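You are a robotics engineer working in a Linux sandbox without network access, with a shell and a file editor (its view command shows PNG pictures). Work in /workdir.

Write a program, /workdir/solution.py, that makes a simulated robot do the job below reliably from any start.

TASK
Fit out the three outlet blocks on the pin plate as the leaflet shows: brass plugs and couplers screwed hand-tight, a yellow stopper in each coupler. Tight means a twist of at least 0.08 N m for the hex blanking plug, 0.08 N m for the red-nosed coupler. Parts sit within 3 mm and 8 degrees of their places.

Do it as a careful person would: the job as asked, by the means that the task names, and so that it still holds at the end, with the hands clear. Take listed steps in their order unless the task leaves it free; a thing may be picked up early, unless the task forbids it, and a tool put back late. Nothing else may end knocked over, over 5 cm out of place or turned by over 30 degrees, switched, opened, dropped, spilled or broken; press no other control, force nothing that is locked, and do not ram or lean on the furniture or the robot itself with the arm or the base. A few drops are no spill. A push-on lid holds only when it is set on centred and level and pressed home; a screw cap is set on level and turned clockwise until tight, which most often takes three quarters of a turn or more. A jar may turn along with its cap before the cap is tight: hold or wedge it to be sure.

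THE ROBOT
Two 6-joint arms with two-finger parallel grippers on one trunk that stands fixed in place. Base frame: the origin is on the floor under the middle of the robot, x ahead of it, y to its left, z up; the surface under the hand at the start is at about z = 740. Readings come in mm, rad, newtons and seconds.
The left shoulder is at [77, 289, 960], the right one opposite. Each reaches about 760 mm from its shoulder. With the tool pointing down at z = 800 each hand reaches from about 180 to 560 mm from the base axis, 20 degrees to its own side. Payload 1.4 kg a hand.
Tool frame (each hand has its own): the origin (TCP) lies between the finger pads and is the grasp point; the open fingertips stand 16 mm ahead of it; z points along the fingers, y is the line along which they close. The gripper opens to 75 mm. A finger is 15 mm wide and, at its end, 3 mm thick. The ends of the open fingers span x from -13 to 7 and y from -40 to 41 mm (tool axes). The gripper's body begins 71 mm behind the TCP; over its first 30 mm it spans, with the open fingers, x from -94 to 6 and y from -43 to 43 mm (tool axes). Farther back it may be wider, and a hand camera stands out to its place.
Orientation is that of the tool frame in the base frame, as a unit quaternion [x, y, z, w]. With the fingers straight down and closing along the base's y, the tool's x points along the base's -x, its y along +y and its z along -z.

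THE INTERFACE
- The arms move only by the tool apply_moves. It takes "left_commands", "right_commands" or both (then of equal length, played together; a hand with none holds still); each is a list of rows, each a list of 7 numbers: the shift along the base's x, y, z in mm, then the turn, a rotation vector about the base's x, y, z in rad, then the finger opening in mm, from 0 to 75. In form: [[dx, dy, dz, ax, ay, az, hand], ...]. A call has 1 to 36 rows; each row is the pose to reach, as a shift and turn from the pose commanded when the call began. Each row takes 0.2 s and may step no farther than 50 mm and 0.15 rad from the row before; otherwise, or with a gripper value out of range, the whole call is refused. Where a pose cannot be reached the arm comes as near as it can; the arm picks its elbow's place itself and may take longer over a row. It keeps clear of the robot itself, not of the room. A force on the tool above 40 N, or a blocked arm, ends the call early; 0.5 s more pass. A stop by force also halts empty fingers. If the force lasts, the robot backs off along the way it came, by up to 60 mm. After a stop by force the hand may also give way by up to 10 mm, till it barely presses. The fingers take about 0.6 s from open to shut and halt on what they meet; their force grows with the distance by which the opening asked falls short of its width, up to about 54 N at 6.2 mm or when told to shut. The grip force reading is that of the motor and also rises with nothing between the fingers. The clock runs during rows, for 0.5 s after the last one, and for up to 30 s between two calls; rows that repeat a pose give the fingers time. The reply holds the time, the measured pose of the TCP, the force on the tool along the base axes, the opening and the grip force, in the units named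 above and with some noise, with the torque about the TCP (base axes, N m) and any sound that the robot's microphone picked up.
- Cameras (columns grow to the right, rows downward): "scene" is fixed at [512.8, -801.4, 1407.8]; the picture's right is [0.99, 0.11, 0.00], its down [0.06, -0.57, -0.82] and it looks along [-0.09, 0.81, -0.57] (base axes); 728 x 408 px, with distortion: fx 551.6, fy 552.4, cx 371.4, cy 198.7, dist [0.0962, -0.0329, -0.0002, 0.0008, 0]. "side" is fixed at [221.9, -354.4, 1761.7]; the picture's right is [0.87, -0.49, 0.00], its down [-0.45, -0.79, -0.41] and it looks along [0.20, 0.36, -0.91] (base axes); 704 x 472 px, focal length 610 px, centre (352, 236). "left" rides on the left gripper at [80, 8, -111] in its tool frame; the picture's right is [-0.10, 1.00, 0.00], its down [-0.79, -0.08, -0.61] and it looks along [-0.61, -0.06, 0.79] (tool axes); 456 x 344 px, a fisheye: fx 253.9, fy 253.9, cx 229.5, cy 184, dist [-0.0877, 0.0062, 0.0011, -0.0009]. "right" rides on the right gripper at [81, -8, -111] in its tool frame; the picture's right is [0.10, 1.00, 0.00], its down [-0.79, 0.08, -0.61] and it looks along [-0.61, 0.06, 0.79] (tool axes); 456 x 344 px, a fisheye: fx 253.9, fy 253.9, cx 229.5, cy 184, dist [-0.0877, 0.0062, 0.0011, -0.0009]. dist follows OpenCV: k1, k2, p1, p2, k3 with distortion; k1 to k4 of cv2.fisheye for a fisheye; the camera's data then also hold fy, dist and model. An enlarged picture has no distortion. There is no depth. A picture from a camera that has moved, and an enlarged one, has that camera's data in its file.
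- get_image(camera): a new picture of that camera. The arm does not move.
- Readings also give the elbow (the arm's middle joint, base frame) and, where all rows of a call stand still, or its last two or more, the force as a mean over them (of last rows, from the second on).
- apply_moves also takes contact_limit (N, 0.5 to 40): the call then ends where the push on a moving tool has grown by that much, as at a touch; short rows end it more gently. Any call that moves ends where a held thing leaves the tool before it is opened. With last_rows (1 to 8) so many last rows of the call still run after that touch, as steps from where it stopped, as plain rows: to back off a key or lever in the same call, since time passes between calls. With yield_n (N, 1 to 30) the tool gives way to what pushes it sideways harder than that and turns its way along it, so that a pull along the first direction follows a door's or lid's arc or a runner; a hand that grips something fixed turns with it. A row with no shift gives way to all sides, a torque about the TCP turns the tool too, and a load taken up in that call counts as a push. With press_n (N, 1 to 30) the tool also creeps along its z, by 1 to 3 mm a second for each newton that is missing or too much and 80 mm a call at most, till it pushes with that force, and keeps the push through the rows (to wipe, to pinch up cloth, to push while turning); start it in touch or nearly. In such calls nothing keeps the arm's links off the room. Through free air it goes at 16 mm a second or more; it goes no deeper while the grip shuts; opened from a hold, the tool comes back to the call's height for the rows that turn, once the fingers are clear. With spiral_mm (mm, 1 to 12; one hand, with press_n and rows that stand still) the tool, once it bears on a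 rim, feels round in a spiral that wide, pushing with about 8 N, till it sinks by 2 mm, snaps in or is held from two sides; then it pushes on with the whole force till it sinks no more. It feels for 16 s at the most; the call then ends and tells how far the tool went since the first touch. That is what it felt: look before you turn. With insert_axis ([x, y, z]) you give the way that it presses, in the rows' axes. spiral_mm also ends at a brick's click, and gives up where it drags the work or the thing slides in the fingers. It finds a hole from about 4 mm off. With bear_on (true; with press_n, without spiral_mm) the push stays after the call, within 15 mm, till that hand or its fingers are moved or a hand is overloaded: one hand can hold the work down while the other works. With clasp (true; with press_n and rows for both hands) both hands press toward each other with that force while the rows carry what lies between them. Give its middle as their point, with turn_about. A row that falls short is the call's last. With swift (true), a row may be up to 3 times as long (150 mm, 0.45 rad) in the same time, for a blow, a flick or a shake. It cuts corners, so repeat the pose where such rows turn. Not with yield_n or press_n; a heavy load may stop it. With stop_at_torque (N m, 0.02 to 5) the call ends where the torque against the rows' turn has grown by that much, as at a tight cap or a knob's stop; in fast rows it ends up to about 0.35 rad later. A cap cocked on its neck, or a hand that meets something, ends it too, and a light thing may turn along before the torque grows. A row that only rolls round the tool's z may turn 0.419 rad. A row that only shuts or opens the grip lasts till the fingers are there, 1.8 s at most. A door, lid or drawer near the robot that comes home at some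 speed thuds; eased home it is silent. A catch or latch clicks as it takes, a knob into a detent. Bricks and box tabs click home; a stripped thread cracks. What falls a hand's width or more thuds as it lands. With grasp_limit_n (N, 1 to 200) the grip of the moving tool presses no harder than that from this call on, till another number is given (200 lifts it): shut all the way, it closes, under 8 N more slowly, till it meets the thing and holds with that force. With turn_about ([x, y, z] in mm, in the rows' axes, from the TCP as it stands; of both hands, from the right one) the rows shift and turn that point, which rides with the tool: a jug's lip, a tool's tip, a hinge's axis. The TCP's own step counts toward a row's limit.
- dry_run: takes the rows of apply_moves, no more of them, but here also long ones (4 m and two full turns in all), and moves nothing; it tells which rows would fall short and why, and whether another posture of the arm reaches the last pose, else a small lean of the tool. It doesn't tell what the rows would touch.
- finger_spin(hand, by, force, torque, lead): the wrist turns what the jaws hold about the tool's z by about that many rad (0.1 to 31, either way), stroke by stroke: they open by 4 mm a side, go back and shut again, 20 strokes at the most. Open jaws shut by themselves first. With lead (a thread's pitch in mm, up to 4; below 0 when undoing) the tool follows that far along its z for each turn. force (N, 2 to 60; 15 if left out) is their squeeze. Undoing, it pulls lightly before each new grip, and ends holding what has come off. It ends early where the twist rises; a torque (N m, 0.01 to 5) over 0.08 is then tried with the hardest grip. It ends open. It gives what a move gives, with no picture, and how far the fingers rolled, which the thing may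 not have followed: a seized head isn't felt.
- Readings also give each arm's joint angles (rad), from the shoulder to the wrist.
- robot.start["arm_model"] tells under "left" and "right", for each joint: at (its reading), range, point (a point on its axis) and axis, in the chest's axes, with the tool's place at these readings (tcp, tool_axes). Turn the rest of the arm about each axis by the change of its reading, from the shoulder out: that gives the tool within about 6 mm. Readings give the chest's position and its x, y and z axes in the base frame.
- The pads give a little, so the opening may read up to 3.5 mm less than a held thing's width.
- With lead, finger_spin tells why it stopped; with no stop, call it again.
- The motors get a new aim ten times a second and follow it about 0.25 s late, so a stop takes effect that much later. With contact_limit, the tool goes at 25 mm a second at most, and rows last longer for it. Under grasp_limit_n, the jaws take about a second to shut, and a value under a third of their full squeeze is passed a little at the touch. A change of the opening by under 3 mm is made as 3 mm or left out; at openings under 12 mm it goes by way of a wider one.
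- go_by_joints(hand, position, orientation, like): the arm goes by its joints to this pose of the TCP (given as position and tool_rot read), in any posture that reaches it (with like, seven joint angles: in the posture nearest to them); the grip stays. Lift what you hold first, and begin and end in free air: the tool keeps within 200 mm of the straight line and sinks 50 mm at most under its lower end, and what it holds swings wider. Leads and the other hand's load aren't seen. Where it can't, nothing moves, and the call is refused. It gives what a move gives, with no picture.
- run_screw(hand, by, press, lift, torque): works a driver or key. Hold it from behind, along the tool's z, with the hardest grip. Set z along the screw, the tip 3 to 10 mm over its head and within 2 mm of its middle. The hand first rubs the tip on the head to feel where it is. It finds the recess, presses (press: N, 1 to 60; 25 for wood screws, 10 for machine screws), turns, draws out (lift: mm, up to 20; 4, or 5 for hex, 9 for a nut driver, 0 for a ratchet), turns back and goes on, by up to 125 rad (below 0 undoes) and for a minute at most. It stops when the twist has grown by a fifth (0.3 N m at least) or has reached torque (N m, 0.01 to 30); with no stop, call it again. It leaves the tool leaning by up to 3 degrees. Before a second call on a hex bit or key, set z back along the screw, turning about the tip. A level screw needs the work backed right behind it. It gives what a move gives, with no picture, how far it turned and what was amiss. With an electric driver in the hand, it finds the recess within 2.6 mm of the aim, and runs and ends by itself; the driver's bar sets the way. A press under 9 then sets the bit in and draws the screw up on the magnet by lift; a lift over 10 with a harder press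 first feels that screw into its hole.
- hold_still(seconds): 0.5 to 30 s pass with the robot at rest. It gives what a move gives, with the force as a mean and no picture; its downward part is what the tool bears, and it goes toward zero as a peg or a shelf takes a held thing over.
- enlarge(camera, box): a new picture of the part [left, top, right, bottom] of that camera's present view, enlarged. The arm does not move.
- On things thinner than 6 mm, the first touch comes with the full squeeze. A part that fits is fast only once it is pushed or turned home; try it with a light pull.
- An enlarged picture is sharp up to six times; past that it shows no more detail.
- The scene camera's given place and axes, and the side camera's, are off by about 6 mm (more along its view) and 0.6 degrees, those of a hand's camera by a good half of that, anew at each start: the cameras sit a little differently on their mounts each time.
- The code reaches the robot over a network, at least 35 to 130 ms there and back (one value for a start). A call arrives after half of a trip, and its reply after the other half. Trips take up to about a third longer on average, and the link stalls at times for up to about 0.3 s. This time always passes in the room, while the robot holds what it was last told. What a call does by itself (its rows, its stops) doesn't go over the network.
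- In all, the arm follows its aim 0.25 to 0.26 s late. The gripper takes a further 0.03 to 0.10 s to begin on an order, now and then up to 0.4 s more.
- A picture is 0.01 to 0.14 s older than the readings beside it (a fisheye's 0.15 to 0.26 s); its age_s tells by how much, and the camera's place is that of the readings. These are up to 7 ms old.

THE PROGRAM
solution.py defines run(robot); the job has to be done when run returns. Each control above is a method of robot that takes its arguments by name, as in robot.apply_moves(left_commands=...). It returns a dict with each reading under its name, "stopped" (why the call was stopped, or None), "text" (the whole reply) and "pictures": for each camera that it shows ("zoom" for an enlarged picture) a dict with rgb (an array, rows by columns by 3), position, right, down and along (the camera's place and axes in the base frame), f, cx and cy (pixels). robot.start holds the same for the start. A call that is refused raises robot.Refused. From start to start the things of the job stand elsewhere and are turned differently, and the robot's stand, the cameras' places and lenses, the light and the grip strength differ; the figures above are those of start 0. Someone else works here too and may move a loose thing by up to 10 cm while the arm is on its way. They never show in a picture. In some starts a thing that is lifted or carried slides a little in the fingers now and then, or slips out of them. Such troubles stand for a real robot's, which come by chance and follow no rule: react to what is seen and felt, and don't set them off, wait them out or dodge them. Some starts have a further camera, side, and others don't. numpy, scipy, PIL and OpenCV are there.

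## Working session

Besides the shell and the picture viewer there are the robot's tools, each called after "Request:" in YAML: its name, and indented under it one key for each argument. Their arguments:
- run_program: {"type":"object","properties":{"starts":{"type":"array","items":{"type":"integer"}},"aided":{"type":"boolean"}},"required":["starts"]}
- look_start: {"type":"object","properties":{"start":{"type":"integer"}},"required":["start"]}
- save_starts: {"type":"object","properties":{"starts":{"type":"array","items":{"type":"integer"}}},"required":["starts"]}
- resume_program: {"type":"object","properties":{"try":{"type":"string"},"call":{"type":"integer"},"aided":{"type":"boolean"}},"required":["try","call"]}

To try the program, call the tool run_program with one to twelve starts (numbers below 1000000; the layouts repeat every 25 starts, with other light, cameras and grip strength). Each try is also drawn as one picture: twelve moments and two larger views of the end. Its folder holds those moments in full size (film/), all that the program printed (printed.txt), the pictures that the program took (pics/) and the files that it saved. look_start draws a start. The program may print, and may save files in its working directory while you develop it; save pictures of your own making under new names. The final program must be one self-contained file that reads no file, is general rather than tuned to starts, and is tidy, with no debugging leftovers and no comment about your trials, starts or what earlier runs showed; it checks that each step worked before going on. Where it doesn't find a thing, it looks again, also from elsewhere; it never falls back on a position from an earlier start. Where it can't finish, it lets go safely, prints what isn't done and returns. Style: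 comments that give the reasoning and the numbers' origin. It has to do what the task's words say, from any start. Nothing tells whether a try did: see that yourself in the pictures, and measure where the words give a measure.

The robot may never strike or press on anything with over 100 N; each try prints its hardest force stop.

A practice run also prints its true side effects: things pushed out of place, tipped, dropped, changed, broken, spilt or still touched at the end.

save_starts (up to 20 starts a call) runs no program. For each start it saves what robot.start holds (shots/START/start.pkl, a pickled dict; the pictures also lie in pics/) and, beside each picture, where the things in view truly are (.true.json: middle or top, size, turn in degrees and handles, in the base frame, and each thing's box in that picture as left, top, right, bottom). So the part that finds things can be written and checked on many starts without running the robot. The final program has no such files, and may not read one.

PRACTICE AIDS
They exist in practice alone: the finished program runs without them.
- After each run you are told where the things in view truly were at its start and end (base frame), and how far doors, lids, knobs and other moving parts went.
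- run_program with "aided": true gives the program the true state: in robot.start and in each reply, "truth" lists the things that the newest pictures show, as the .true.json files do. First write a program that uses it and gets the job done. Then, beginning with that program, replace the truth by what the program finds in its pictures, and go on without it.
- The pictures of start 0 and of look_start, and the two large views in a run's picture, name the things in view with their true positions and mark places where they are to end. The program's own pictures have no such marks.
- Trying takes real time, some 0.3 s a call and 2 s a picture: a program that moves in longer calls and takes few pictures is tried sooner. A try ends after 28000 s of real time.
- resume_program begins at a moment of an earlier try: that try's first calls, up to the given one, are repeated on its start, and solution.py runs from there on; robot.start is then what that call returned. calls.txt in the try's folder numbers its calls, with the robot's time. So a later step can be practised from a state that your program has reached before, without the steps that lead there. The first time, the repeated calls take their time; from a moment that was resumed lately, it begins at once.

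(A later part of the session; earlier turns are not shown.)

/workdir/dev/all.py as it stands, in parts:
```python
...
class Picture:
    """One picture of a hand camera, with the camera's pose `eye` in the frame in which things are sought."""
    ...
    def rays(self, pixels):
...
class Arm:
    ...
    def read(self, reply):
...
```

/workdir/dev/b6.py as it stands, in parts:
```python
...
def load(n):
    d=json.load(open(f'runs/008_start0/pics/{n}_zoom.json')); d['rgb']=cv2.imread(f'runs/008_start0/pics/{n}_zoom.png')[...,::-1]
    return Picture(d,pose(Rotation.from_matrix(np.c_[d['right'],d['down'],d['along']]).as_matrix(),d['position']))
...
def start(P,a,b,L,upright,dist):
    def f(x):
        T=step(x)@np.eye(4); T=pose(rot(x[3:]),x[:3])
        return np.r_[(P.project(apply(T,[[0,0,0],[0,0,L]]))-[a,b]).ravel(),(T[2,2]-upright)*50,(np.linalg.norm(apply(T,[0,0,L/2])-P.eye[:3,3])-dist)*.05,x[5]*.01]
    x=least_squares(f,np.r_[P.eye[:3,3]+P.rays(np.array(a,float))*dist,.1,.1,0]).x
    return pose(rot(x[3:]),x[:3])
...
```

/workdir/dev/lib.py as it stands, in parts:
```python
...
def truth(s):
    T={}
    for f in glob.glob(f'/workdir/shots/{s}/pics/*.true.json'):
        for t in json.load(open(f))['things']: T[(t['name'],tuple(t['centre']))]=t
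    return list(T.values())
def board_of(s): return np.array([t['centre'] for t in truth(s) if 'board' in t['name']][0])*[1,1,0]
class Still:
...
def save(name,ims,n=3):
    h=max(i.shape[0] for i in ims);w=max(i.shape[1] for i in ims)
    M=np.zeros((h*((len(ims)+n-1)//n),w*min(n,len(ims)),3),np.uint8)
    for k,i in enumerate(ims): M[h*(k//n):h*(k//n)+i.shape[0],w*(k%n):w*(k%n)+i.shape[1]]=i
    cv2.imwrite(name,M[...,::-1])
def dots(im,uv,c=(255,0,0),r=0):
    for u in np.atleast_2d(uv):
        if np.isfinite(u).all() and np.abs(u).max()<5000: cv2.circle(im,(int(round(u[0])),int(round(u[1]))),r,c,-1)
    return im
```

Request:
run_program:
  starts: [25,27,30,32,35,38,41,42,43,47]
  aided: true

```text
start 25: the program ran to its end; ended at 33 s after 49 calls; force stops 0; side effects: none; picture: runs/022_start25/film.png
truly, at the start (base frame, mm): twin-port outlet block middle [468.0, 235.0, 765.0], turned 0.0 degrees; yellow dust stopper middle [225.0, -190.0, 749.0], turned -95.0 degrees; twin-port outlet block middle [468.0, 322.0, 765.0], turned 0.0 degrees; yellow dust stopper middle [310.0, -195.0, 761.0], turned -90.0 degrees; twin-port outlet block middle [267.0, 216.0, 765.0], turned 33.0 degrees; yellow dust stopper middle [310.0, -250.0, 761.0], turned -90.0 degrees; hex blanking plug middle [544.0, -7.0, 763.0], turned 80.0 degrees; red-nosed coupler middle [551.0, -169.0, 760.0], turned 86.0 degrees; hex blanking plug middle [532.0, -111.0, 763.0], turned 153.0 degrees; red-nosed coupler middle [480.0, -195.0, 777.0], turned -90.0 degrees; hex blanking plug middle [395.0, -250.0, 763.0], turned -90.0 degrees; red-nosed coupler middle [527.0, -251.0, 762.0], turned -11.0 degrees; outlet parts board middle [395.0, 35.0, 749.0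], turned -90.0 degrees; pin plate middle [437.0, 35.0, 762.0], turned -90.0 degrees
truly, at the end (base frame, mm): twin-port outlet block middle [468.0, 235.0, 765.0], turned 0.0 degrees; yellow dust stopper middle [225.0, -190.0, 749.0], turned -95.0 degrees; twin-port outlet block middle [468.0, 322.0, 765.0], turned 0.0 degrees; yellow dust stopper middle [310.0, -195.0, 761.0], turned -90.0 degrees; twin-port outlet block middle [267.0, 216.0, 765.0], turned 33.0 degrees; yellow dust stopper middle [310.0, -250.0, 761.0], turned -90.0 degrees; hex blanking plug middle [544.0, -7.0, 763.0], turned 80.0 degrees; red-nosed coupler middle [551.0, -169.0, 760.0], turned 86.0 degrees; hex blanking plug middle [532.0, -111.0, 763.0], turned 153.0 degrees; red-nosed coupler middle [480.0, -195.0, 777.0], turned -90.0 degrees; hex blanking plug middle [395.0, -250.0, 763.0], turned -90.0 degrees; red-nosed coupler middle [527.0, -251.0, 762.0], turned -11.0 degrees; pin plate middle [437.0, 35.0, 762.0], turned -90.0 degrees; outlet parts board middle [395.0, 35.0, 749.0], turned -90.0 degrees; outlet block leaflet middle [730.0, 13.0, 873.0], turned -83.0 degrees

start 27: the program ran to its end; ended at 33 s after 49 calls; force stops 0; side effects: none; picture: runs/022_start27/film.png
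truly, at the start (base frame, mm): twin-port outlet block middle [468.0, 285.0, 765.0], turned 0.0 degrees; yellow dust stopper middle [320.0, 20.0, 761.0], turned 159.0 degrees; twin-port outlet block middle [468.0, 372.0, 765.0], turned 0.0 degrees; yellow dust stopper middle [300.0, -58.0, 761.0], turned -165.0 degrees; twin-port outlet block middle [261.0, 141.0, 765.0], turned -166.0 degrees; yellow dust stopper middle [310.0, -200.0, 761.0], turned -90.0 degrees; hex blanking plug middle [565.0, -2.0, 749.0], turned -172.0 degrees; red-nosed coupler middle [479.0, -146.0, 777.0], turned 73.0 degrees; hex blanking plug middle [525.0, -58.0, 763.0], turned 106.0 degrees; red-nosed coupler middle [578.0, 79.0, 750.0], turned 79.0 degrees; hex blanking plug middle [274.0, 51.0, 763.0], turned -149.0 degrees; red-nosed coupler middle [514.0, -237.0, 761.0], turned -80.0 degrees; pin plate middle [437.0, 85.0, 762.0], turned -90.0 degrees; outlet parts board middle [395.0, 85.0, 749.0], turned -90.0 degrees; outlet block leaflet middle [732.0, 89.0, 873.0], turned -88.0 degrees
truly, at the end (base frame, mm): twin-port outlet block middle [468.0, 285.0, 765.0], turned 0.0 degrees; yellow dust stopper middle [320.0, 20.0, 761.0], turned 159.0 degrees; twin-port outlet block middle [468.0, 372.0, 765.0], turned 0.0 degrees; yellow dust stopper middle [300.0, -58.0, 761.0], turned -165.0 degrees; twin-port outlet block middle [261.0, 141.0, 765.0], turned -166.0 degrees; yellow dust stopper middle [310.0, -200.0, 761.0], turned -90.0 degrees; hex blanking plug middle [565.0, -2.0, 749.0], turned -172.0 degrees; red-nosed coupler middle [479.0, -146.0, 777.0], turned 73.0 degrees; hex blanking plug middle [525.0, -58.0, 763.0], turned 106.0 degrees; red-nosed coupler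 middle [578.0, 79.0, 750.0], turned 79.0 degrees; hex blanking plug middle [274.0, 51.0, 763.0], turned -149.0 degrees; red-nosed coupler middle [514.0, -237.0, 761.0], turned -80.0 degrees; pin plate middle [437.0, 85.0, 762.0], turned -90.0 degrees; outlet parts board middle [395.0, 85.0, 749.0], turned -90.0 degrees; outlet block leaflet middle [732.0, 89.0, 873.0], turned -88.0 degrees

start 30: the program ran to its end; ended at 40 s after 55 calls; force stops 0; side effects: none; picture: runs/022_start30/film.png
truly, at the start (base frame, mm): twin-port outlet block middle [518.0, 335.0, 765.0], turned 0.0 degrees; yellow dust stopper middle [355.0, -2.0, 761.0], turned -103.0 degrees; twin-port outlet block middle [518.0, 422.0, 765.0], turned 0.0 degrees; yellow dust stopper middle [404.0, 76.0, 761.0], turned 108.0 degrees; twin-port outlet block middle [315.0, 278.0, 765.0], turned 21.0 degrees; yellow dust stopper middle [360.0, -150.0, 761.0], turned -90.0 degrees; hex blanking plug middle [445.0, -40.0, 763.0], turned -90.0 degrees; red-nosed coupler middle [593.0, 29.0, 762.0], turned 25.0 degrees; hex blanking plug middle [627.0, 69.0, 751.0], turned 33.0 degrees; red-nosed coupler middle [618.0, -101.0, 750.0], turned -151.0 degrees; hex blanking plug middle [626.0, -170.0, 749.0], turned -97.0 degrees; red-nosed coupler middle [311.0, -104.0, 762.0], turned 23.0 degrees; outlet parts board middle [445.0, 135.0, 749.0], turned -90.0 degrees; pin plate middle [487.0, 135.0, 762.0], turned -90.0 degrees
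truly, at the end (base frame, mm): twin-port outlet block middle [518.0, 335.0, 765.0], turned 0.0 degrees; yellow dust stopper middle [355.0, -2.0, 761.0], turned -103.0 degrees; twin-port outlet block middle [518.0, 422.0, 765.0], turned 0.0 degrees; yellow dust stopper middle [404.0, 76.0, 761.0], turned 108.0 degrees; twin-port outlet block middle [315.0, 278.0, 765.0], turned 21.0 degrees; yellow dust stopper middle [360.0, -150.0, 761.0], turned -90.0 degrees; hex blanking plug middle [445.0, -40.0, 763.0], turned -90.0 degrees; red-nosed coupler middle [593.0, 29.0, 762.0], turned 25.0 degrees; hex blanking plug middle [627.0, 69.0, 751.0], turned 33.0 degrees; red-nosed coupler middle [618.0, -101.0, 750.0], turned -151.0 degrees; hex blanking plug middle [626.0, -170.0, 749.0], turned -97.0 degrees; red-nosed coupler middle [311.0, -104.0, 762.0], turned 23.0 degrees; outlet parts board middle [445.0, 135.0, 749.0], turned -90.0 degrees; pin plate middle [487.0, 135.0, 762.0], turned -90.0 degrees; outlet block leaflet middle [779.0, 100.0, 873.0], turned -95.0 degrees

start 32: the program ran to its end; ended at 45 s after 59 calls; force stops 0; side effects: none; picture: runs/022_start32/film.png
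truly, at the start (base frame, mm): twin-port outlet block middle [468.0, 185.0, 765.0], turned 0.0 degrees; yellow dust stopper middle [264.0, -204.0, 761.0], turned 162.0 degrees; twin-port outlet block middle [468.0, 272.0, 765.0], turned 0.0 degrees; yellow dust stopper middle [265.0, -135.0, 761.0], turned -1.0 degrees; twin-port outlet block middle [303.0, 281.0, 765.0], turned 86.0 degrees; yellow dust stopper middle [310.0, -300.0, 761.0], turned -90.0 degrees; hex blanking plug middle [587.0, -196.0, 751.0], turned 108.0 degrees; red-nosed coupler middle [575.0, -26.0, 750.0], turned 114.0 degrees; hex blanking plug middle [539.0, -240.0, 763.0], turned -138.0 degrees; red-nosed coupler middle [551.0, -138.0, 760.0], turned 94.0 degrees; hex blanking plug middle [543.0, -311.0, 763.0], turned -150.0 degrees; red-nosed coupler middle [480.0, -300.0, 777.0], turned -90.0 degrees; pin plate middle [437.0, -15.0, 762.0], turned -90.0 degrees; outlet parts board middle [395.0, -15.0, 749.0], turned -90.0 degrees
truly, at the end (base frame, mm): twin-port outlet block middle [468.0, 185.0, 765.0], turned 0.0 degrees; yellow dust stopper middle [264.0, -204.0, 761.0], turned 162.0 degrees; twin-port outlet block middle [468.0, 272.0, 765.0], turned 0.0 degrees; yellow dust stopper middle [265.0, -135.0, 761.0], turned -1.0 degrees; twin-port outlet block middle [303.0, 281.0, 765.0], turned 86.0 degrees; yellow dust stopper middle [310.0, -300.0, 761.0], turned -90.0 degrees; hex blanking plug middle [587.0, -196.0, 751.0], turned 108.0 degrees; red-nosed coupler middle [575.0, -26.0, 750.0], turned 114.0 degrees; hex blanking plug middle [539.0, -240.0, 763.0], turned -138.0 degrees; red-nosed coupler middle [551.0, -138.0, 760.0], turned 94.0 degrees; hex blanking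 plug middle [543.0, -311.0, 763.0], turned -150.0 degrees; red-nosed coupler middle [480.0, -300.0, 777.0], turned -90.0 degrees; outlet block leaflet middle [731.0, -63.0, 873.0], turned -95.0 degrees; pin plate middle [437.0, -15.0, 762.0], turned -90.0 degrees; outlet parts board middle [395.0, -15.0, 749.0], turned -90.0 degrees

start 35: the program crashed; ended at 7 s after 4 calls; force stops 0; side effects: none; picture: runs/022_start35/film.png
truly, at the start (base frame, mm): twin-port outlet block middle [518.0, 335.0, 765.0], turned 0.0 degrees; yellow dust stopper middle [334.0, 2.0, 761.0], turned -55.0 degrees; twin-port outlet block middle [518.0, 422.0, 765.0], turned 0.0 degrees; yellow dust stopper middle [364.0, 42.0, 761.0], turned -130.0 degrees; twin-port outlet block middle [318.0, 296.0, 765.0], turned 116.0 degrees; yellow dust stopper middle [360.0, -150.0, 761.0], turned -90.0 degrees; hex blanking plug middle [613.0, -56.0, 751.0], turned -127.0 degrees; red-nosed coupler middle [630.0, 37.0, 749.0], turned 170.0 degrees; hex blanking plug middle [568.0, -17.0, 763.0], turned 83.0 degrees; red-nosed coupler middle [630.0, 89.0, 749.0], turned -156.0 degrees; hex blanking plug middle [255.0, -142.0, 751.0], turned 167.0 degrees; red-nosed coupler middle [627.0, -140.0, 749.0], turned 46.0 degrees; outlet parts board middle [445.0, 135.0, 749.0], turned -90.0 degrees; pin plate middle [487.0, 135.0, 762.0], turned -90.0 degrees
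truly, at the end (base frame, mm): twin-port outlet block middle [518.0, 335.0, 765.0], turned 0.0 degrees; yellow dust stopper middle [334.0, 2.0, 761.0], turned -55.0 degrees; twin-port outlet block middle [518.0, 422.0, 765.0], turned 0.0 degrees; yellow dust stopper middle [364.0, 42.0, 761.0], turned -130.0 degrees; twin-port outlet block middle [318.0, 296.0, 765.0], turned 116.0 degrees; yellow dust stopper middle [360.0, -150.0, 761.0], turned -90.0 degrees; hex blanking plug middle [613.0, -56.0, 751.0], turned -127.0 degrees; red-nosed coupler middle [630.0, 37.0, 749.0], turned 170.0 degrees; hex blanking plug middle [568.0, -17.0, 763.0], turned 83.0 degrees; red-nosed coupler middle [630.0, 89.0, 749.0], turned -156.0 degrees; hex blanking plug middle [255.0, -142.0, 751.0], turned 167.0 degrees; red-nosed coupler middle [627.0, -140.0, 749.0], turned 46.0 degrees; outlet parts board middle [445.0, 135.0, 749.0], turned -90.0 degrees; pin plate middle [487.0, 135.0, 762.0], turned -90.0 degrees
Traceback (most recent call last):
  File "solution.py", line 904, in run
    log('fingers', A.find_fingers(), A.fit.share, A.mount[:3, 3])
                                     ^^^^^
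AttributeError: 'Arm' object has no attribute 'fit'

start 38: the program ran to its end; ended at 33 s after 49 calls; force stops 0; side effects: none; picture: runs/022_start38/film.png
truly, at the start (base frame, mm): twin-port outlet block middle [468.0, 285.0, 765.0], turned 0.0 degrees; yellow dust stopper middle [267.0, -139.0, 761.0], turned 140.0 degrees; twin-port outlet block middle [468.0, 372.0, 765.0], turned 0.0 degrees; yellow dust stopper middle [339.0, -26.0, 761.0], turned -134.0 degrees; twin-port outlet block middle [261.0, 388.0, 765.0], turned 36.0 degrees; yellow dust stopper middle [310.0, -200.0, 761.0], turned -90.0 degrees; hex blanking plug middle [575.0, -158.0, 751.0], turned 162.0 degrees; red-nosed coupler middle [572.0, -68.0, 749.0], turned -123.0 degrees; hex blanking plug middle [541.0, 60.0, 763.0], turned 171.0 degrees; red-nosed coupler middle [533.0, -156.0, 762.0], turned 169.0 degrees; hex blanking plug middle [208.0, -232.0, 751.0], turned 122.0 degrees; red-nosed coupler middle [477.0, -278.0, 749.0], turned 88.0 degrees; outlet parts board middle [395.0, 85.0, 749.0], turned -90.0 degrees; pin plate middle [437.0, 85.0, 762.0], turned -90.0 degrees
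truly, at the end (base frame, mm): twin-port outlet block middle [468.0, 285.0, 765.0], turned 0.0 degrees; yellow dust stopper middle [267.0, -139.0, 761.0], turned 140.0 degrees; twin-port outlet block middle [468.0, 372.0, 765.0], turned 0.0 degrees; yellow dust stopper middle [339.0, -26.0, 761.0], turned -134.0 degrees; twin-port outlet block middle [261.0, 388.0, 765.0], turned 36.0 degrees; yellow dust stopper middle [310.0, -200.0, 761.0], turned -90.0 degrees; hex blanking plug middle [575.0, -158.0, 751.0], turned 162.0 degrees; red-nosed coupler middle [572.0, -68.0, 749.0], turned -123.0 degrees; hex blanking plug middle [541.0, 60.0, 763.0], turned 171.0 degrees; red-nosed coupler middle [533.0, -156.0, 762.0], turned 169.0 degrees; hex blanking plug middle [208.0, -232.0, 751.0], turned 122.0 degrees; red-nosed coupler middle [477.0, -278.0, 749.0], turned 88.0 degrees; outlet block leaflet middle [734.0, 19.0, 873.0], turned -94.0 degrees; pin plate middle [437.0, 85.0, 762.0], turned -90.0 degrees; outlet parts board middle [395.0, 85.0, 749.0], turned -90.0 degrees

start 41: the program ran to its end; ended at 35 s after 49 calls; force stops 0; side effects: none; picture: runs/022_start41/film.png
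truly, at the start (base frame, mm): twin-port outlet block middle [418.0, 185.0, 765.0], turned 0.0 degrees; yellow dust stopper middle [175.0, -199.0, 749.0], turned 101.0 degrees; twin-port outlet block middle [418.0, 272.0, 765.0], turned 0.0 degrees; yellow dust stopper middle [266.0, -82.0, 761.0], turned 30.0 degrees; twin-port outlet block middle [190.0, 152.0, 764.0], turned 104.0 degrees; yellow dust stopper middle [260.0, -300.0, 761.0], turned -90.0 degrees; hex blanking plug middle [512.0, -144.0, 751.0], turned 123.0 degrees; red-nosed coupler middle [525.0, -62.0, 749.0], turned 16.0 degrees; hex blanking plug middle [345.0, -245.0, 763.0], turned -90.0 degrees; red-nosed coupler middle [482.0, -274.0, 762.0], turned -19.0 degrees; hex blanking plug middle [181.0, -352.0, 749.0], turned 96.0 degrees; red-nosed coupler middle [430.0, -300.0, 777.0], turned -90.0 degrees; outlet parts board middle [345.0, -15.0, 749.0], turned -90.0 degrees; pin plate middle [387.0, -15.0, 762.0], turned -90.0 degrees; outlet block leaflet middle [672.0, -36.0, 873.0], turned -90.0 degrees
truly, at the end (base frame, mm): twin-port outlet block middle [418.0, 185.0, 765.0], turned 0.0 degrees; yellow dust stopper middle [175.0, -199.0, 749.0], turned 101.0 degrees; twin-port outlet block middle [418.0, 272.0, 765.0], turned 0.0 degrees; yellow dust stopper middle [266.0, -82.0, 761.0], turned 30.0 degrees; twin-port outlet block middle [190.0, 152.0, 764.0], turned 104.0 degrees; yellow dust stopper middle [260.0, -300.0, 761.0], turned -90.0 degrees; hex blanking plug middle [512.0, -144.0, 751.0], turned 123.0 degrees; red-nosed coupler middle [525.0, -62.0, 749.0], turned 16.0 degrees; hex blanking plug middle [345.0, -245.0, 763.0], turned -90.0 degrees; red-nosed coupler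 middle [482.0, -274.0, 762.0], turned -19.0 degrees; hex blanking plug middle [181.0, -352.0, 749.0], turned 96.0 degrees; red-nosed coupler middle [430.0, -300.0, 777.0], turned -90.0 degrees; outlet block leaflet middle [672.0, -36.0, 873.0], turned -90.0 degrees; pin plate middle [387.0, -15.0, 762.0], turned -90.0 degrees; outlet parts board middle [345.0, -15.0, 749.0], turned -90.0 degrees

start 42: the program ran to its end; ended at 31 s after 49 calls; force stops 0; side effects: none; picture: runs/022_start42/film.png
truly, at the start (base frame, mm): twin-port outlet block middle [468.0, 135.0, 765.0], turned 0.0 degrees; yellow dust stopper middle [212.0, -156.0, 749.0], turned 87.0 degrees; twin-port outlet block middle [468.0, 222.0, 765.0], turned 0.0 degrees; yellow dust stopper middle [317.0, -173.0, 761.0], turned -3.0 degrees; twin-port outlet block middle [254.0, 89.0, 765.0], turned 0.0 degrees; yellow dust stopper middle [310.0, -350.0, 761.0], turned -90.0 degrees; hex blanking plug middle [556.0, -126.0, 751.0], turned 3.0 degrees; red-nosed coupler middle [519.0, -176.0, 762.0], turned -126.0 degrees; hex blanking plug middle [580.0, -248.0, 751.0], turned 70.0 degrees; red-nosed coupler middle [534.0, -259.0, 761.0], turned 145.0 degrees; hex blanking plug middle [271.0, -82.0, 763.0], turned -118.0 degrees; red-nosed coupler middle [204.0, -296.0, 749.0], turned 154.0 degrees; outlet parts board middle [395.0, -65.0, 749.0], turned -90.0 degrees; pin plate middle [437.0, -65.0, 762.0], turned -90.0 degrees; outlet block leaflet middle [710.0, -119.0, 873.0], turned -91.0 degrees
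truly, at the end (base frame, mm): twin-port outlet block middle [468.0, 135.0, 765.0], turned 0.0 degrees; yellow dust stopper middle [212.0, -156.0, 749.0], turned 87.0 degrees; twin-port outlet block middle [468.0, 222.0, 765.0], turned 0.0 degrees; yellow dust stopper middle [317.0, -173.0, 761.0], turned -3.0 degrees; twin-port outlet block middle [254.0, 89.0, 765.0], turned 0.0 degrees; yellow dust stopper middle [310.0, -350.0, 761.0], turned -90.0 degrees; hex blanking plug middle [556.0, -126.0, 751.0], turned 3.0 degrees; red-nosed coupler middle [519.0, -176.0, 762.0], turned -126.0 degrees; hex blanking plug middle [580.0, -248.0, 751.0], turned 70.0 degrees; red-nosed coupler middle [534.0, -259.0, 761.0], turned 145.0 degrees; hex blanking plug middle [271.0, -82.0, 763.0], turned -118.0 degrees; red-nosed coupler middle [204.0, -296.0, 749.0], turned 154.0 degrees; outlet block leaflet middle [710.0, -119.0, 873.0], turned -91.0 degrees; pin plate middle [437.0, -65.0, 762.0], turned -90.0 degrees; outlet parts board middle [395.0, -65.0, 749.0], turned -90.0 degrees

start 43: the program ran to its end; ended at 29 s after 49 calls; force stops 0; side effects: none; picture: runs/022_start43/film.png
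truly, at the start (base frame, mm): twin-port outlet block middle [518.0, 285.0, 765.0], turned 0.0 degrees; yellow dust stopper middle [338.0, -1.0, 761.0], turned -63.0 degrees; twin-port outlet block middle [518.0, 372.0, 765.0], turned 0.0 degrees; yellow dust stopper middle [257.0, -120.0, 749.0], turned -91.0 degrees; twin-port outlet block middle [302.0, 304.0, 765.0], turned -149.0 degrees; yellow dust stopper middle [360.0, -200.0, 761.0], turned -90.0 degrees; hex blanking plug middle [445.0, -90.0, 763.0], turned -90.0 degrees; red-nosed coupler middle [630.0, 16.0, 750.0], turned -56.0 degrees; hex blanking plug middle [570.0, -122.0, 763.0], turned -76.0 degrees; red-nosed coupler middle [573.0, 73.0, 762.0], turned -118.0 degrees; hex blanking plug middle [558.0, -265.0, 749.0], turned -3.0 degrees; red-nosed coupler middle [605.0, -201.0, 758.0], turned 79.0 degrees; outlet parts board middle [445.0, 85.0, 749.0], turned -90.0 degrees; pin plate middle [487.0, 85.0, 762.0], turned -90.0 degrees
truly, at the end (base frame, mm): twin-port outlet block middle [518.0, 285.0, 765.0], turned 0.0 degrees; yellow dust stopper middle [338.0, -1.0, 761.0], turned -63.0 degrees; twin-port outlet block middle [518.0, 372.0, 765.0], turned 0.0 degrees; yellow dust stopper middle [257.0, -120.0, 749.0], turned -91.0 degrees; twin-port outlet block middle [302.0, 304.0, 765.0], turned -149.0 degrees; yellow dust stopper middle [360.0, -200.0, 761.0], turned -90.0 degrees; hex blanking plug middle [445.0, -90.0, 763.0], turned -90.0 degrees; red-nosed coupler middle [630.0, 16.0, 750.0], turned -56.0 degrees; hex blanking plug middle [570.0, -122.0, 763.0], turned -76.0 degrees; red-nosed coupler middle [573.0, 73.0, 762.0], turned -118.0 degrees; hex blanking plug middle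 [558.0, -265.0, 749.0], turned -3.0 degrees; red-nosed coupler middle [605.0, -201.0, 758.0], turned 79.0 degrees; outlet parts board middle [445.0, 85.0, 749.0], turned -90.0 degrees; pin plate middle [487.0, 85.0, 762.0], turned -90.0 degrees; outlet block leaflet middle [781.0, 90.0, 873.0], turned -88.0 degrees

start 47: the program ran to its end; ended at 38 s after 53 calls; force stops 0; side effects: none; picture: runs/022_start47/film.png
truly, at the start (base frame, mm): twin-port outlet block middle [418.0, 235.0, 765.0], turned 0.0 degrees; yellow dust stopper middle [217.0, -173.0, 761.0], turned -93.0 degrees; twin-port outlet block middle [418.0, 322.0, 765.0], turned 0.0 degrees; yellow dust stopper middle [291.0, -24.0, 761.0], turned -149.0 degrees; twin-port outlet block middle [224.0, 146.0, 765.0], turned -80.0 degrees; yellow dust stopper middle [260.0, -250.0, 761.0], turned -90.0 degrees; hex blanking plug middle [547.0, -110.0, 751.0], turned -42.0 degrees; red-nosed coupler middle [488.0, -35.0, 761.0], turned 156.0 degrees; hex blanking plug middle [517.0, -163.0, 751.0], turned -149.0 degrees; red-nosed coupler middle [470.0, -158.0, 762.0], turned 176.0 degrees; hex blanking plug middle [280.0, -287.0, 763.0], turned -9.0 degrees; red-nosed coupler middle [456.0, -323.0, 749.0], turned -89.0 degrees; pin plate middle [387.0, 35.0, 762.0], turned -90.0 degrees; outlet parts board middle [345.0, 35.0, 749.0], turned -90.0 degrees; outlet block leaflet middle [685.0, 37.0, 873.0], turned -88.0 degrees
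truly, at the end (base frame, mm): twin-port outlet block middle [418.0, 235.0, 765.0], turned 0.0 degrees; yellow dust stopper middle [217.0, -173.0, 761.0], turned -93.0 degrees; twin-port outlet block middle [418.0, 322.0, 765.0], turned 0.0 degrees; yellow dust stopper middle [291.0, -24.0, 761.0], turned -149.0 degrees; twin-port outlet block middle [224.0, 146.0, 765.0], turned -80.0 degrees; yellow dust stopper middle [260.0, -250.0, 761.0], turned -90.0 degrees; hex blanking plug middle [547.0, -110.0, 751.0], turned -42.0 degrees; red-nosed coupler middle [488.0, -35.0, 761.0], turned 156.0 degrees; hex blanking plug middle [517.0, -163.0, 751.0], turned -149.0 degrees; red-nosed coupler middle [470.0, -158.0, 762.0], turned 176.0 degrees; hex blanking plug middle [280.0, -287.0, 763.0], turned -9.0 degrees; red-nosed coupler middle [456.0, -323.0, 749.0], turned -89.0 degrees; pin plate middle [387.0, 35.0, 762.0], turned -90.0 degrees; outlet parts board middle [345.0, 35.0, 749.0], turned -90.0 degrees; outlet block leaflet middle [685.0, 37.0, 873.0], turned -88.0 degrees
```

```bash
cd /workdir; ls -d runs/022*; cat runs/022_start25/log.txt | cut -c1-170; grep -h -E "fingers|board|False" runs/022*/log.txt | cut -c1-150
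```

```text
runs/022_start25
runs/022_start27
runs/022_start30
runs/022_start32
runs/022_start35
runs/022_start38
runs/022_start41
runs/022_start42
runs/022_start43
runs/022_start47
fingers True 0.64 [  82.23    7.17 -115.2 ]
board True 498 0.80
look [-150.  155.  750.] 0.00 True 292 0.58 [-3.14  3.02  0.92] [ 25.46  -1.06 124.94  53.64  89.23  22.84]
   tile [-150.  155.  750.] 1.00
   tile [-150.    0.  750.] 1.00
   tile [-150.  310.  750.] 0.89
look [  0. 155. 750.] 0.00 True 358 0.76 [ 3.83 -4.16 -0.56] [17.01 29.5  86.82 61.73 89.   14.16]
   tile [  0. 155. 750.] 1.00
   tile [  0.   0. 750.] 1.00
   tile [  0. 310. 750.] 0.89
look [150. 155. 750.] 0.15 True 143 0.89 [-3.29 -1.26 -0.45] [13.16 51.71 48.6  69.04 90.69 10.33]
   tile [150. 155. 750.] 1.00
   tile [150.   0. 750.] 1.00
   tile [150. 310. 750.] 0.89
fingers True 0.84 [  80.16   -9.52 -103.4 ]
board True 562 0.91
look [-150. -155.  750.] 0.00 True 367 0.75 [-4.07 -3.12  0.78] [ 36.84   8.17 112.61  61.94  90.45  34.44]
   tile [-150. -155.  750.] 1.00
   tile [-150. -310.  750.] 0.89
look [   0. -155.  750.] 0.05 True 475 0.90 [-1.06  2.26 -1.62] [26.34 33.91 77.58 69.2  90.94 23.48]
   tile [   0. -155.  750.] 1.00
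   tile [   0. -310.  750.] 0.89
look [ 150. -155.  750.] 0.25 True 191 0.92 [ 5.52 -2.28 -0.9 ] [21.73 52.49 45.99 71.17 94.8  18.65]
   tile [ 150. -155.  750.] 1.00
   tile [ 150. -310.  750.] 0.89
fingers True 0.64 [  82.23    7.17 -115.2 ]
board True 498 0.80
fingers True 0.84 [  80.16   -9.52 -103.4 ]
board True 562 0.91
fingers True 0.82 [  83.83    8.02 -111.53]
board True 576 0.88
fingers True 0.81 [  86.36  -10.19 -117.05]
board True 509 0.85
fingers True 0.79 [  78.85    4.75 -107.71]
board True 469 0.81
fingers True 0.71 [  81.57   -5.92 -109.69]
board True 463 0.80
fingers True 0.80 [  78.09    5.15 -112.73]
board True 457 0.83
fingers True 0.76 [  76.81   -6.07 -112.73]
board True 566 0.94
fingers True 0.80 [  78.55    8.62 -111.85]
board True 549 0.86
fingers True 0.79 [  84.11  -10.52 -113.66]
board True 552 0.92
fingers True 0.71 [  84.63    7.29 -113.56]
board True 391 0.72
fingers True 0.84 [  81.72   -8.06 -110.7 ]
board True 485 0.81
fingers True 0.84 [  77.97    4.43 -110.36]
board True 442 0.80
fingers True 0.82 [  83.86  -10.13 -115.72]
board True 565 0.90
fingers True 0.80 [  81.58    8.34 -112.87]
board True 440 0.75
fingers True 0.67 [  78.85   -6.69 -111.88]
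board True 466 0.89
fingers True 0.74 [  82.25    6.25 -116.27]
board True 441 0.78
fingers True 0.78 [  79.85   -7.11 -113.08]
board True 485 0.84
```

```bash
cd /workdir && ls runs/022_start35/pics | head; python3 - <<'E'
exec(open('/workdir/dev/lib.py').read())
D=pickle.load(open('runs/022_start41/survey.pkl','rb'))
T=[d for d in D['pics'] if d['tag']=='tile' and d['at'][1]<=155]
T.sort(key=lambda d:(-d['at'][0],-d['at'][1]))
f=sorted(glob.glob('runs/022_start35/pics/*left.png'))[-1]
save('/tmp/m.png',[cv2.resize(d['rgb'][::-1,::-1],None,fx=.85,fy=.85,interpolation=cv2.INTER_AREA) for d in T],4)
im=cv2.imread(f); cv2.imwrite('/tmp/n.png',cv2.resize(im,None,fx=1.5,fy=1.5))
E
```

```text
000_left.json
000_left.png
000_right.json
000_right.png
000_scene.json
000_scene.png
000_side.json
000_side.png
004_left.json
004_left.png
```

View /tmp/m.png

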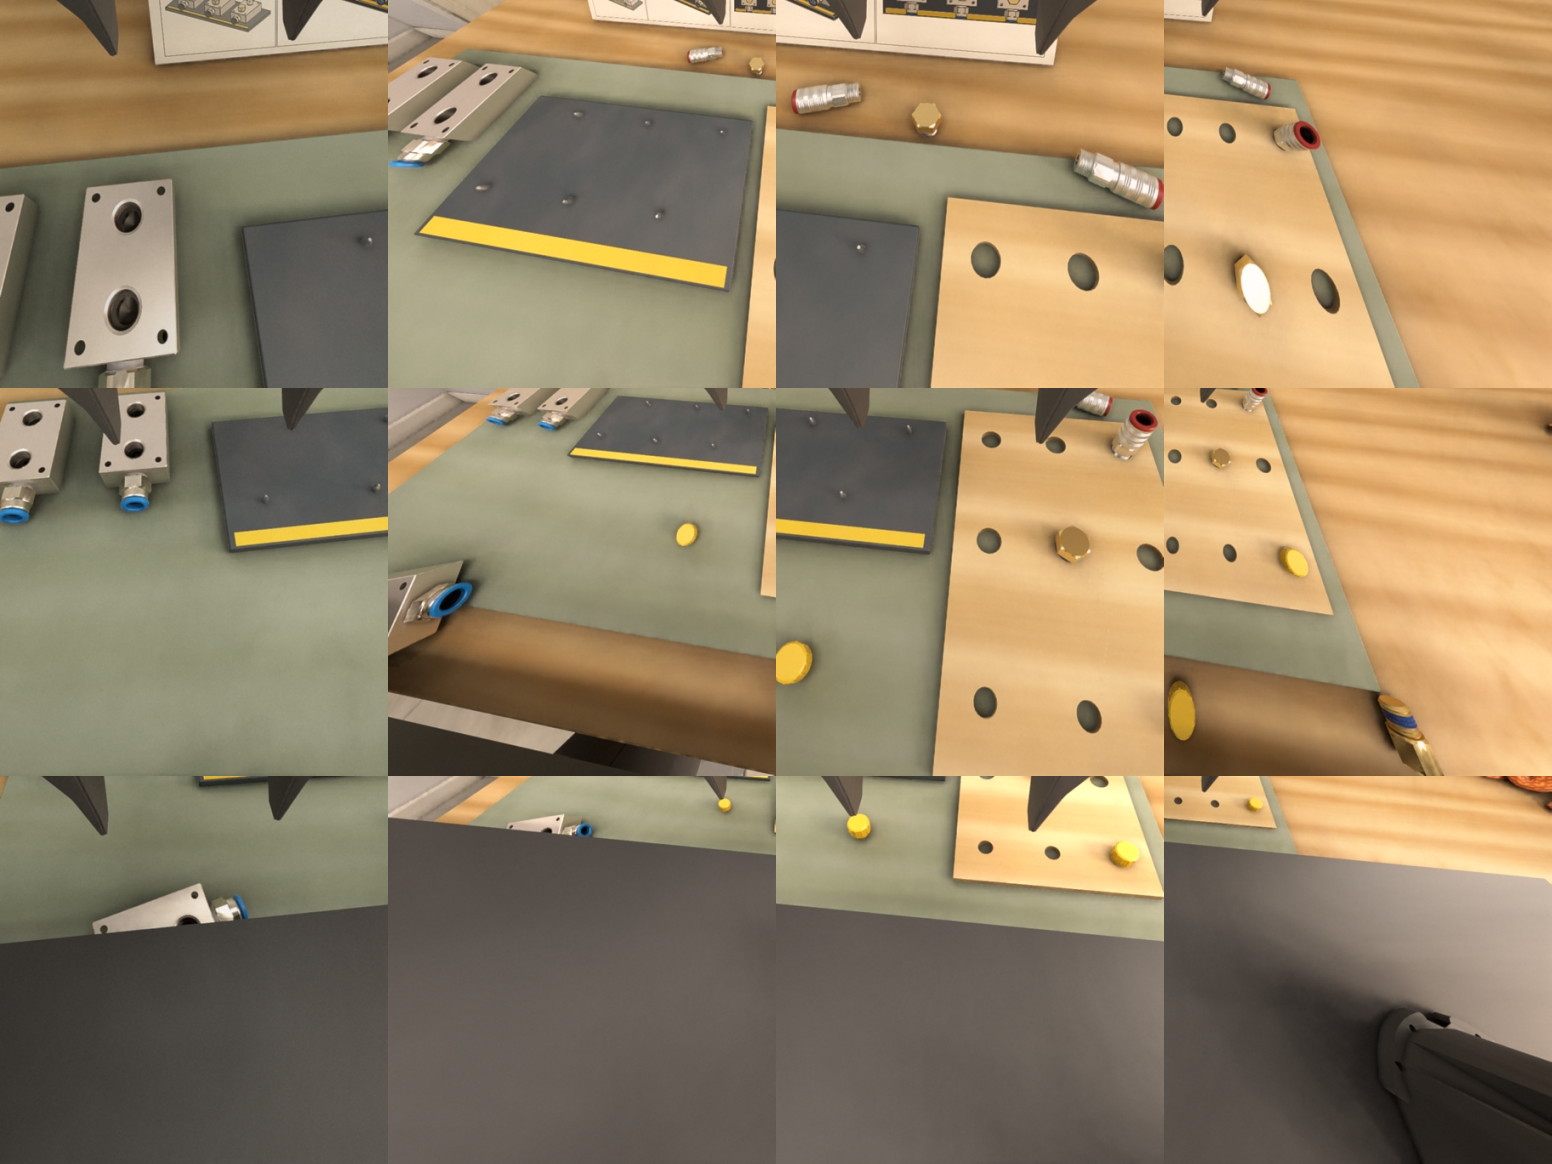

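View /tmp/n.png

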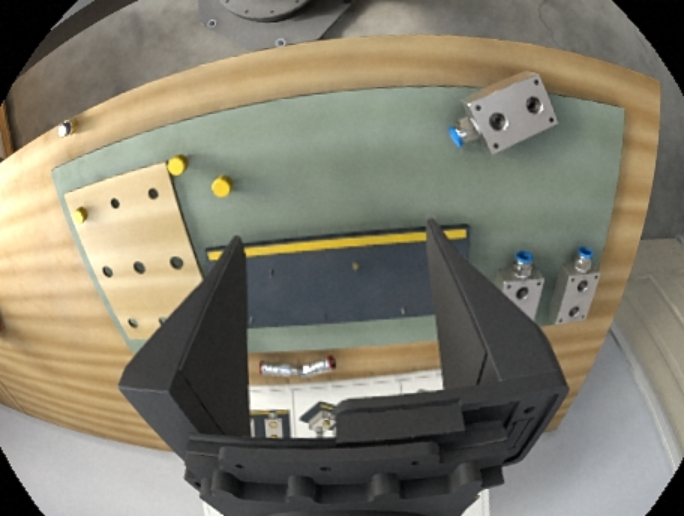

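```bash
cd /workdir && python3 - <<'E'
exec(open('/workdir/dev/lib.py').read())
A=[]
for s in (25,27,32,38,41,42,47):
    D=pickle.load(open(f'runs/022_start{s}/survey.pkl','rb'))
    for d in D['pics']:
        if d['tag']=='tile' and d['at'][0]==-150 and d['at'][1] in (155,-155) and d['ok']:
            P=Picture(d,d['eye']); col=P.rgb[:,228].astype(float); g=col.mean(1); 
            dark=(np.ptp(col,axis=1)<22)&(g<125)
            if dark[:20].all():
                v=np.argmin(dark); r=P.rays([228,v]); e=P.eye[:3,3]+D['board']; A.append((e,r)); print(s,e,r,v)
M=np.array([[r[2],-r[0]] for e,r in A]); b=np.array([r[2]*e[0]-r[0]*e[2] for e,r in A]); print(np.linalg.lstsq(M,b,rcond=None)[:2])
a=cv2.imread('shots/16/pics/000_scene.png'); fs=glob.glob('shots/*/pics/000_side.png'); b=cv2.imread(fs[0])
save('/tmp/m.png',[a[...,::-1],b[...,::-1]],2)
E
```

```text
25 [ 158.58  192.83 1007.94] [ 0.01  0.02 -1.  ] 101
25 [ 157.47 -123.77 1007.39] [ 0.07 -0.01 -1.  ] 134
27 [ 158.71  238.37 1009.08] [ 0.11  0.04 -0.99] 166
27 [ 162.12 -225.99 1008.42] [-0.    0.65 -0.76] 296
32 [ 155.75  146.52 1007.27] [ 0.12 -0.01 -0.99] 169
32 [ 157.92 -173.34 1009.18] [ 0.11 -0.02 -0.99] 165
38 [ 163.8   243.76 1013.99] [-0.04  0.02 -1.  ] 68
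38 [ 161.01 -226.24 1016.9 ] [ 0.07  0.69 -0.72] 333
41 [ 111.15  147.77 1002.88] [ 0.35 -0.03 -0.93] 290
41 [ 110.12 -165.59 1005.6 ] [ 0.33 -0.05 -0.94] 283
42 [ 164.09  249.92 1013.12] [ 0.07 -0.69 -0.73] 329
42 [ 160.29 -224.   1005.88] [ 0.11 -0.02 -0.99] 166
47 [ 111.93  197.59 1005.01] [ 0.37 -0.04 -0.93] 301
47 [ 109.   -119.11 1008.16] [ 0.42 -0.02 -0.91] 331
(array([167.71, 870.04]), array([575.96]))
```

View /tmp/m.png

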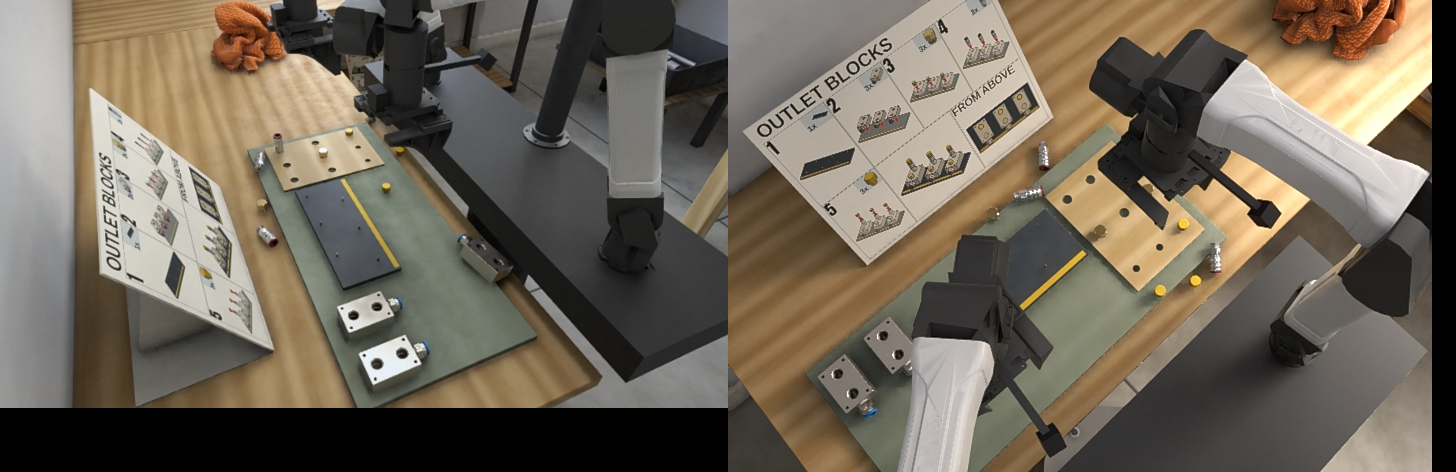

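```bash
cd /workdir && python3 - <<'E'
exec(open('/workdir/dev/lib.py').read())
def proj(p,pts):
    R=np.c_[p['right'],p['down'],p['along']]; c=(np.array(pts,float)-p['position'])@R
    K=np.array([[p['f'],0,p['cx']],[0,p.get('fy',p['f']),p['cy']],[0,0,1.]])
    return cv2.projectPoints(c,np.zeros(3),np.zeros(3),K,np.array(p.get('dist',[0]*5),float))[0][:,0]
ims=[]
x0,x1,y,z0,z1=-160,165,450,830,870
for s in (0,16,3,9,12,20):
    st=Still(s).start
    for cam in ('scene','side'):
        if cam not in st['pictures']: continue
        p=st['pictures'][cam]; im=(255*(p['rgb']/255)**.6).astype(np.uint8)
        for a,b in [((x1,-y,z1),(x1,y,z1)),((x1,-y,z0),(x1,y,z0)),((x0,-y,z1),(x1,-y,z1)),((x0,y,z1),(x1,y,z1)),((x0,y,z0),(x1,y,z0)),((x0,-y,z0),(x1,-y,z0))]:
            dots(im,proj(p,np.linspace(a,b,40)),(255,0,0),1)
        ims.append(im)
save('/tmp/m.png',ims[:6],2)
E
```

```text
(no output)
```

View /tmp/m.png

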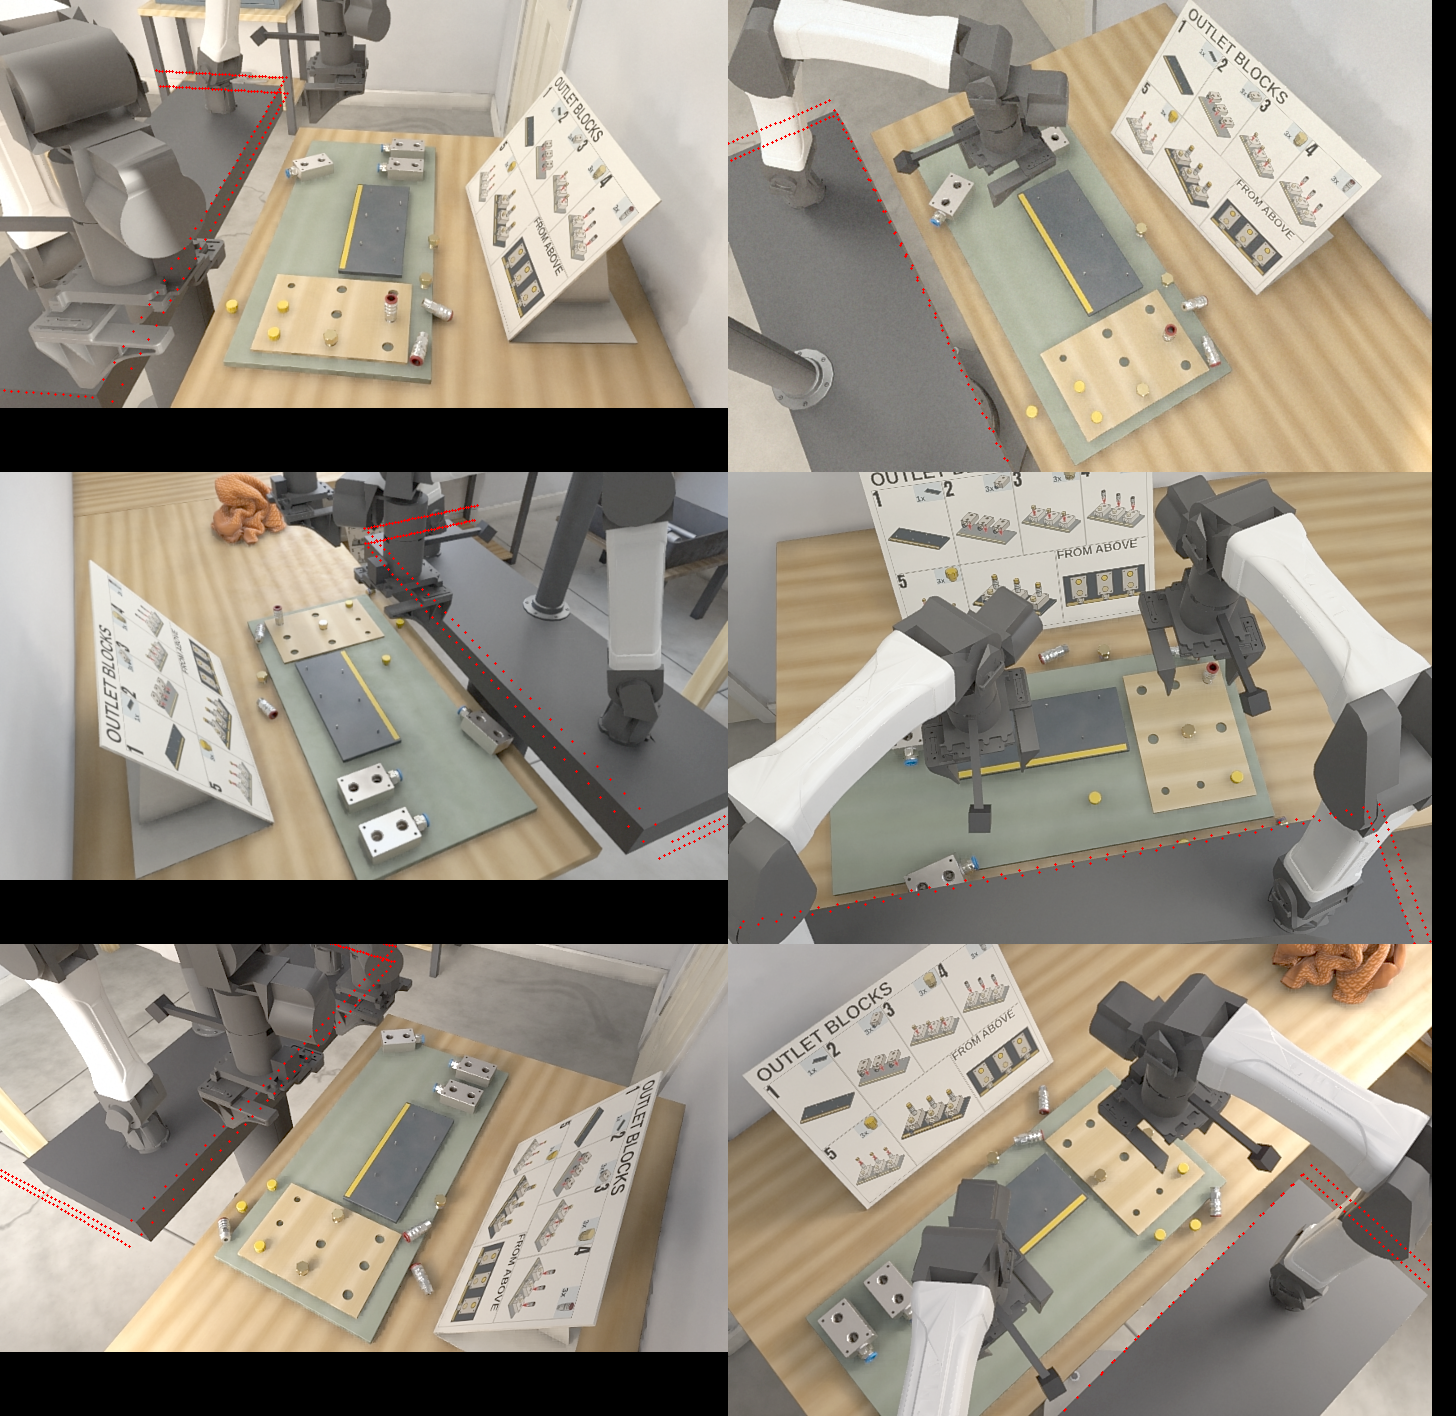

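```bash
cd /workdir && python3 - <<'E'
exec(open('/workdir/dev/lib.py').read())
from scipy.optimize import least_squares
def proj(p,pts):
    R=np.c_[p['right'],p['down'],p['along']]; c=(np.array([pts],float)-p['position'])@R
    K=np.array([[p['f'],0,p['cx']],[0,p.get('fy',p['f']),p['cy']],[0,0,1.]])
    return cv2.projectPoints(c,np.zeros(3),np.zeros(3),K,np.array(p.get('dist',[0]*5),float))[0][0,0]
P=lambda s,c:Still(s).start['pictures'][c]
O=[(P(16,'scene'),1,1,(640,369)),(P(16,'scene'),1,0,(627,381)),(P(3,'scene'),-1,1,(138,278)),(P(3,'scene'),-1,0,(150,296)),(P(3,'side'),-1,1,(570,236)),(P(0,'side'),1,1,(104,112)),(P(0,'scene'),1,1,(280,84))]
r=least_squares(lambda t:np.concatenate([proj(p,(t[0],s*t[1],t[2+k]))-uv for p,s,k,uv in O]),[165,420,800,850]); print(r.x,r.fun)
# leaflet + table
for s in range(25):
    b=board_of(s); L=[t for t in truth(s) if 'leaflet' in t['name']]
    if L: print(s,b[:2],np.array(L[0]['centre'])-b,L[0]['yaw'],L[0]['size'],L[0]['foot_top_z'],end=' | ')
E
```

```text
[167.68 424.89 798.46 852.29] [ 6.47 -9.72  3.89  0.07 -0.18  4.06  0.46  3.11 -2.67 -1.61  7.31  3.78  4.9   4.49]
0 [395.  35.] [335. -23. 873.] -83.0 [420.0, 193.0, 265.0] [740.0, 1005.0] | 2 [395.  85.] [337.   4. 873.] -88.0 [420.0, 193.0, 265.0] [740.0, 1005.0] | 8 [345.  85.] [337. -36. 873.] -96.0 [420.0, 193.0, 265.0] [740.0, 1005.0] | 10 [445. 135.] [321. -33. 873.] -87.0 [420.0, 193.0, 265.0] [740.0, 1005.0] | 16 [345. -15.] [327. -21. 873.] -90.0 [420.0, 193.0, 265.0] [740.0, 1005.0] | 17 [395. -65.] [315. -54. 873.] -91.0 [420.0, 193.0, 265.0] [740.0, 1005.0] | 19 [345.  35.] [319. -44. 873.] -94.0 [420.0, 193.0, 265.0] [740.0, 1005.0] | 20 [345.  35.] [340.  -9. 873.] -90.0 [420.0, 193.0, 265.0] [740.0, 1005.0] | 21 [395. -65.] [322. -99. 873.] -90.0 [420.0, 193.0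, 265.0] [740.0, 1005.0] | 22 [345.  35.] [340.   2. 873.] -88.0 [420.0, 193.0, 265.0] [740.0, 1005.0] | 23 [395.  85.] [320. -27. 873.] -91.0 [420.0, 193.0, 265.0] [740.0, 1005.0] | 24 [345. -15.] [331.  -3. 873.] -94.0 [420.0, 193.0, 265.0] [740.0, 1005.0] | 
```

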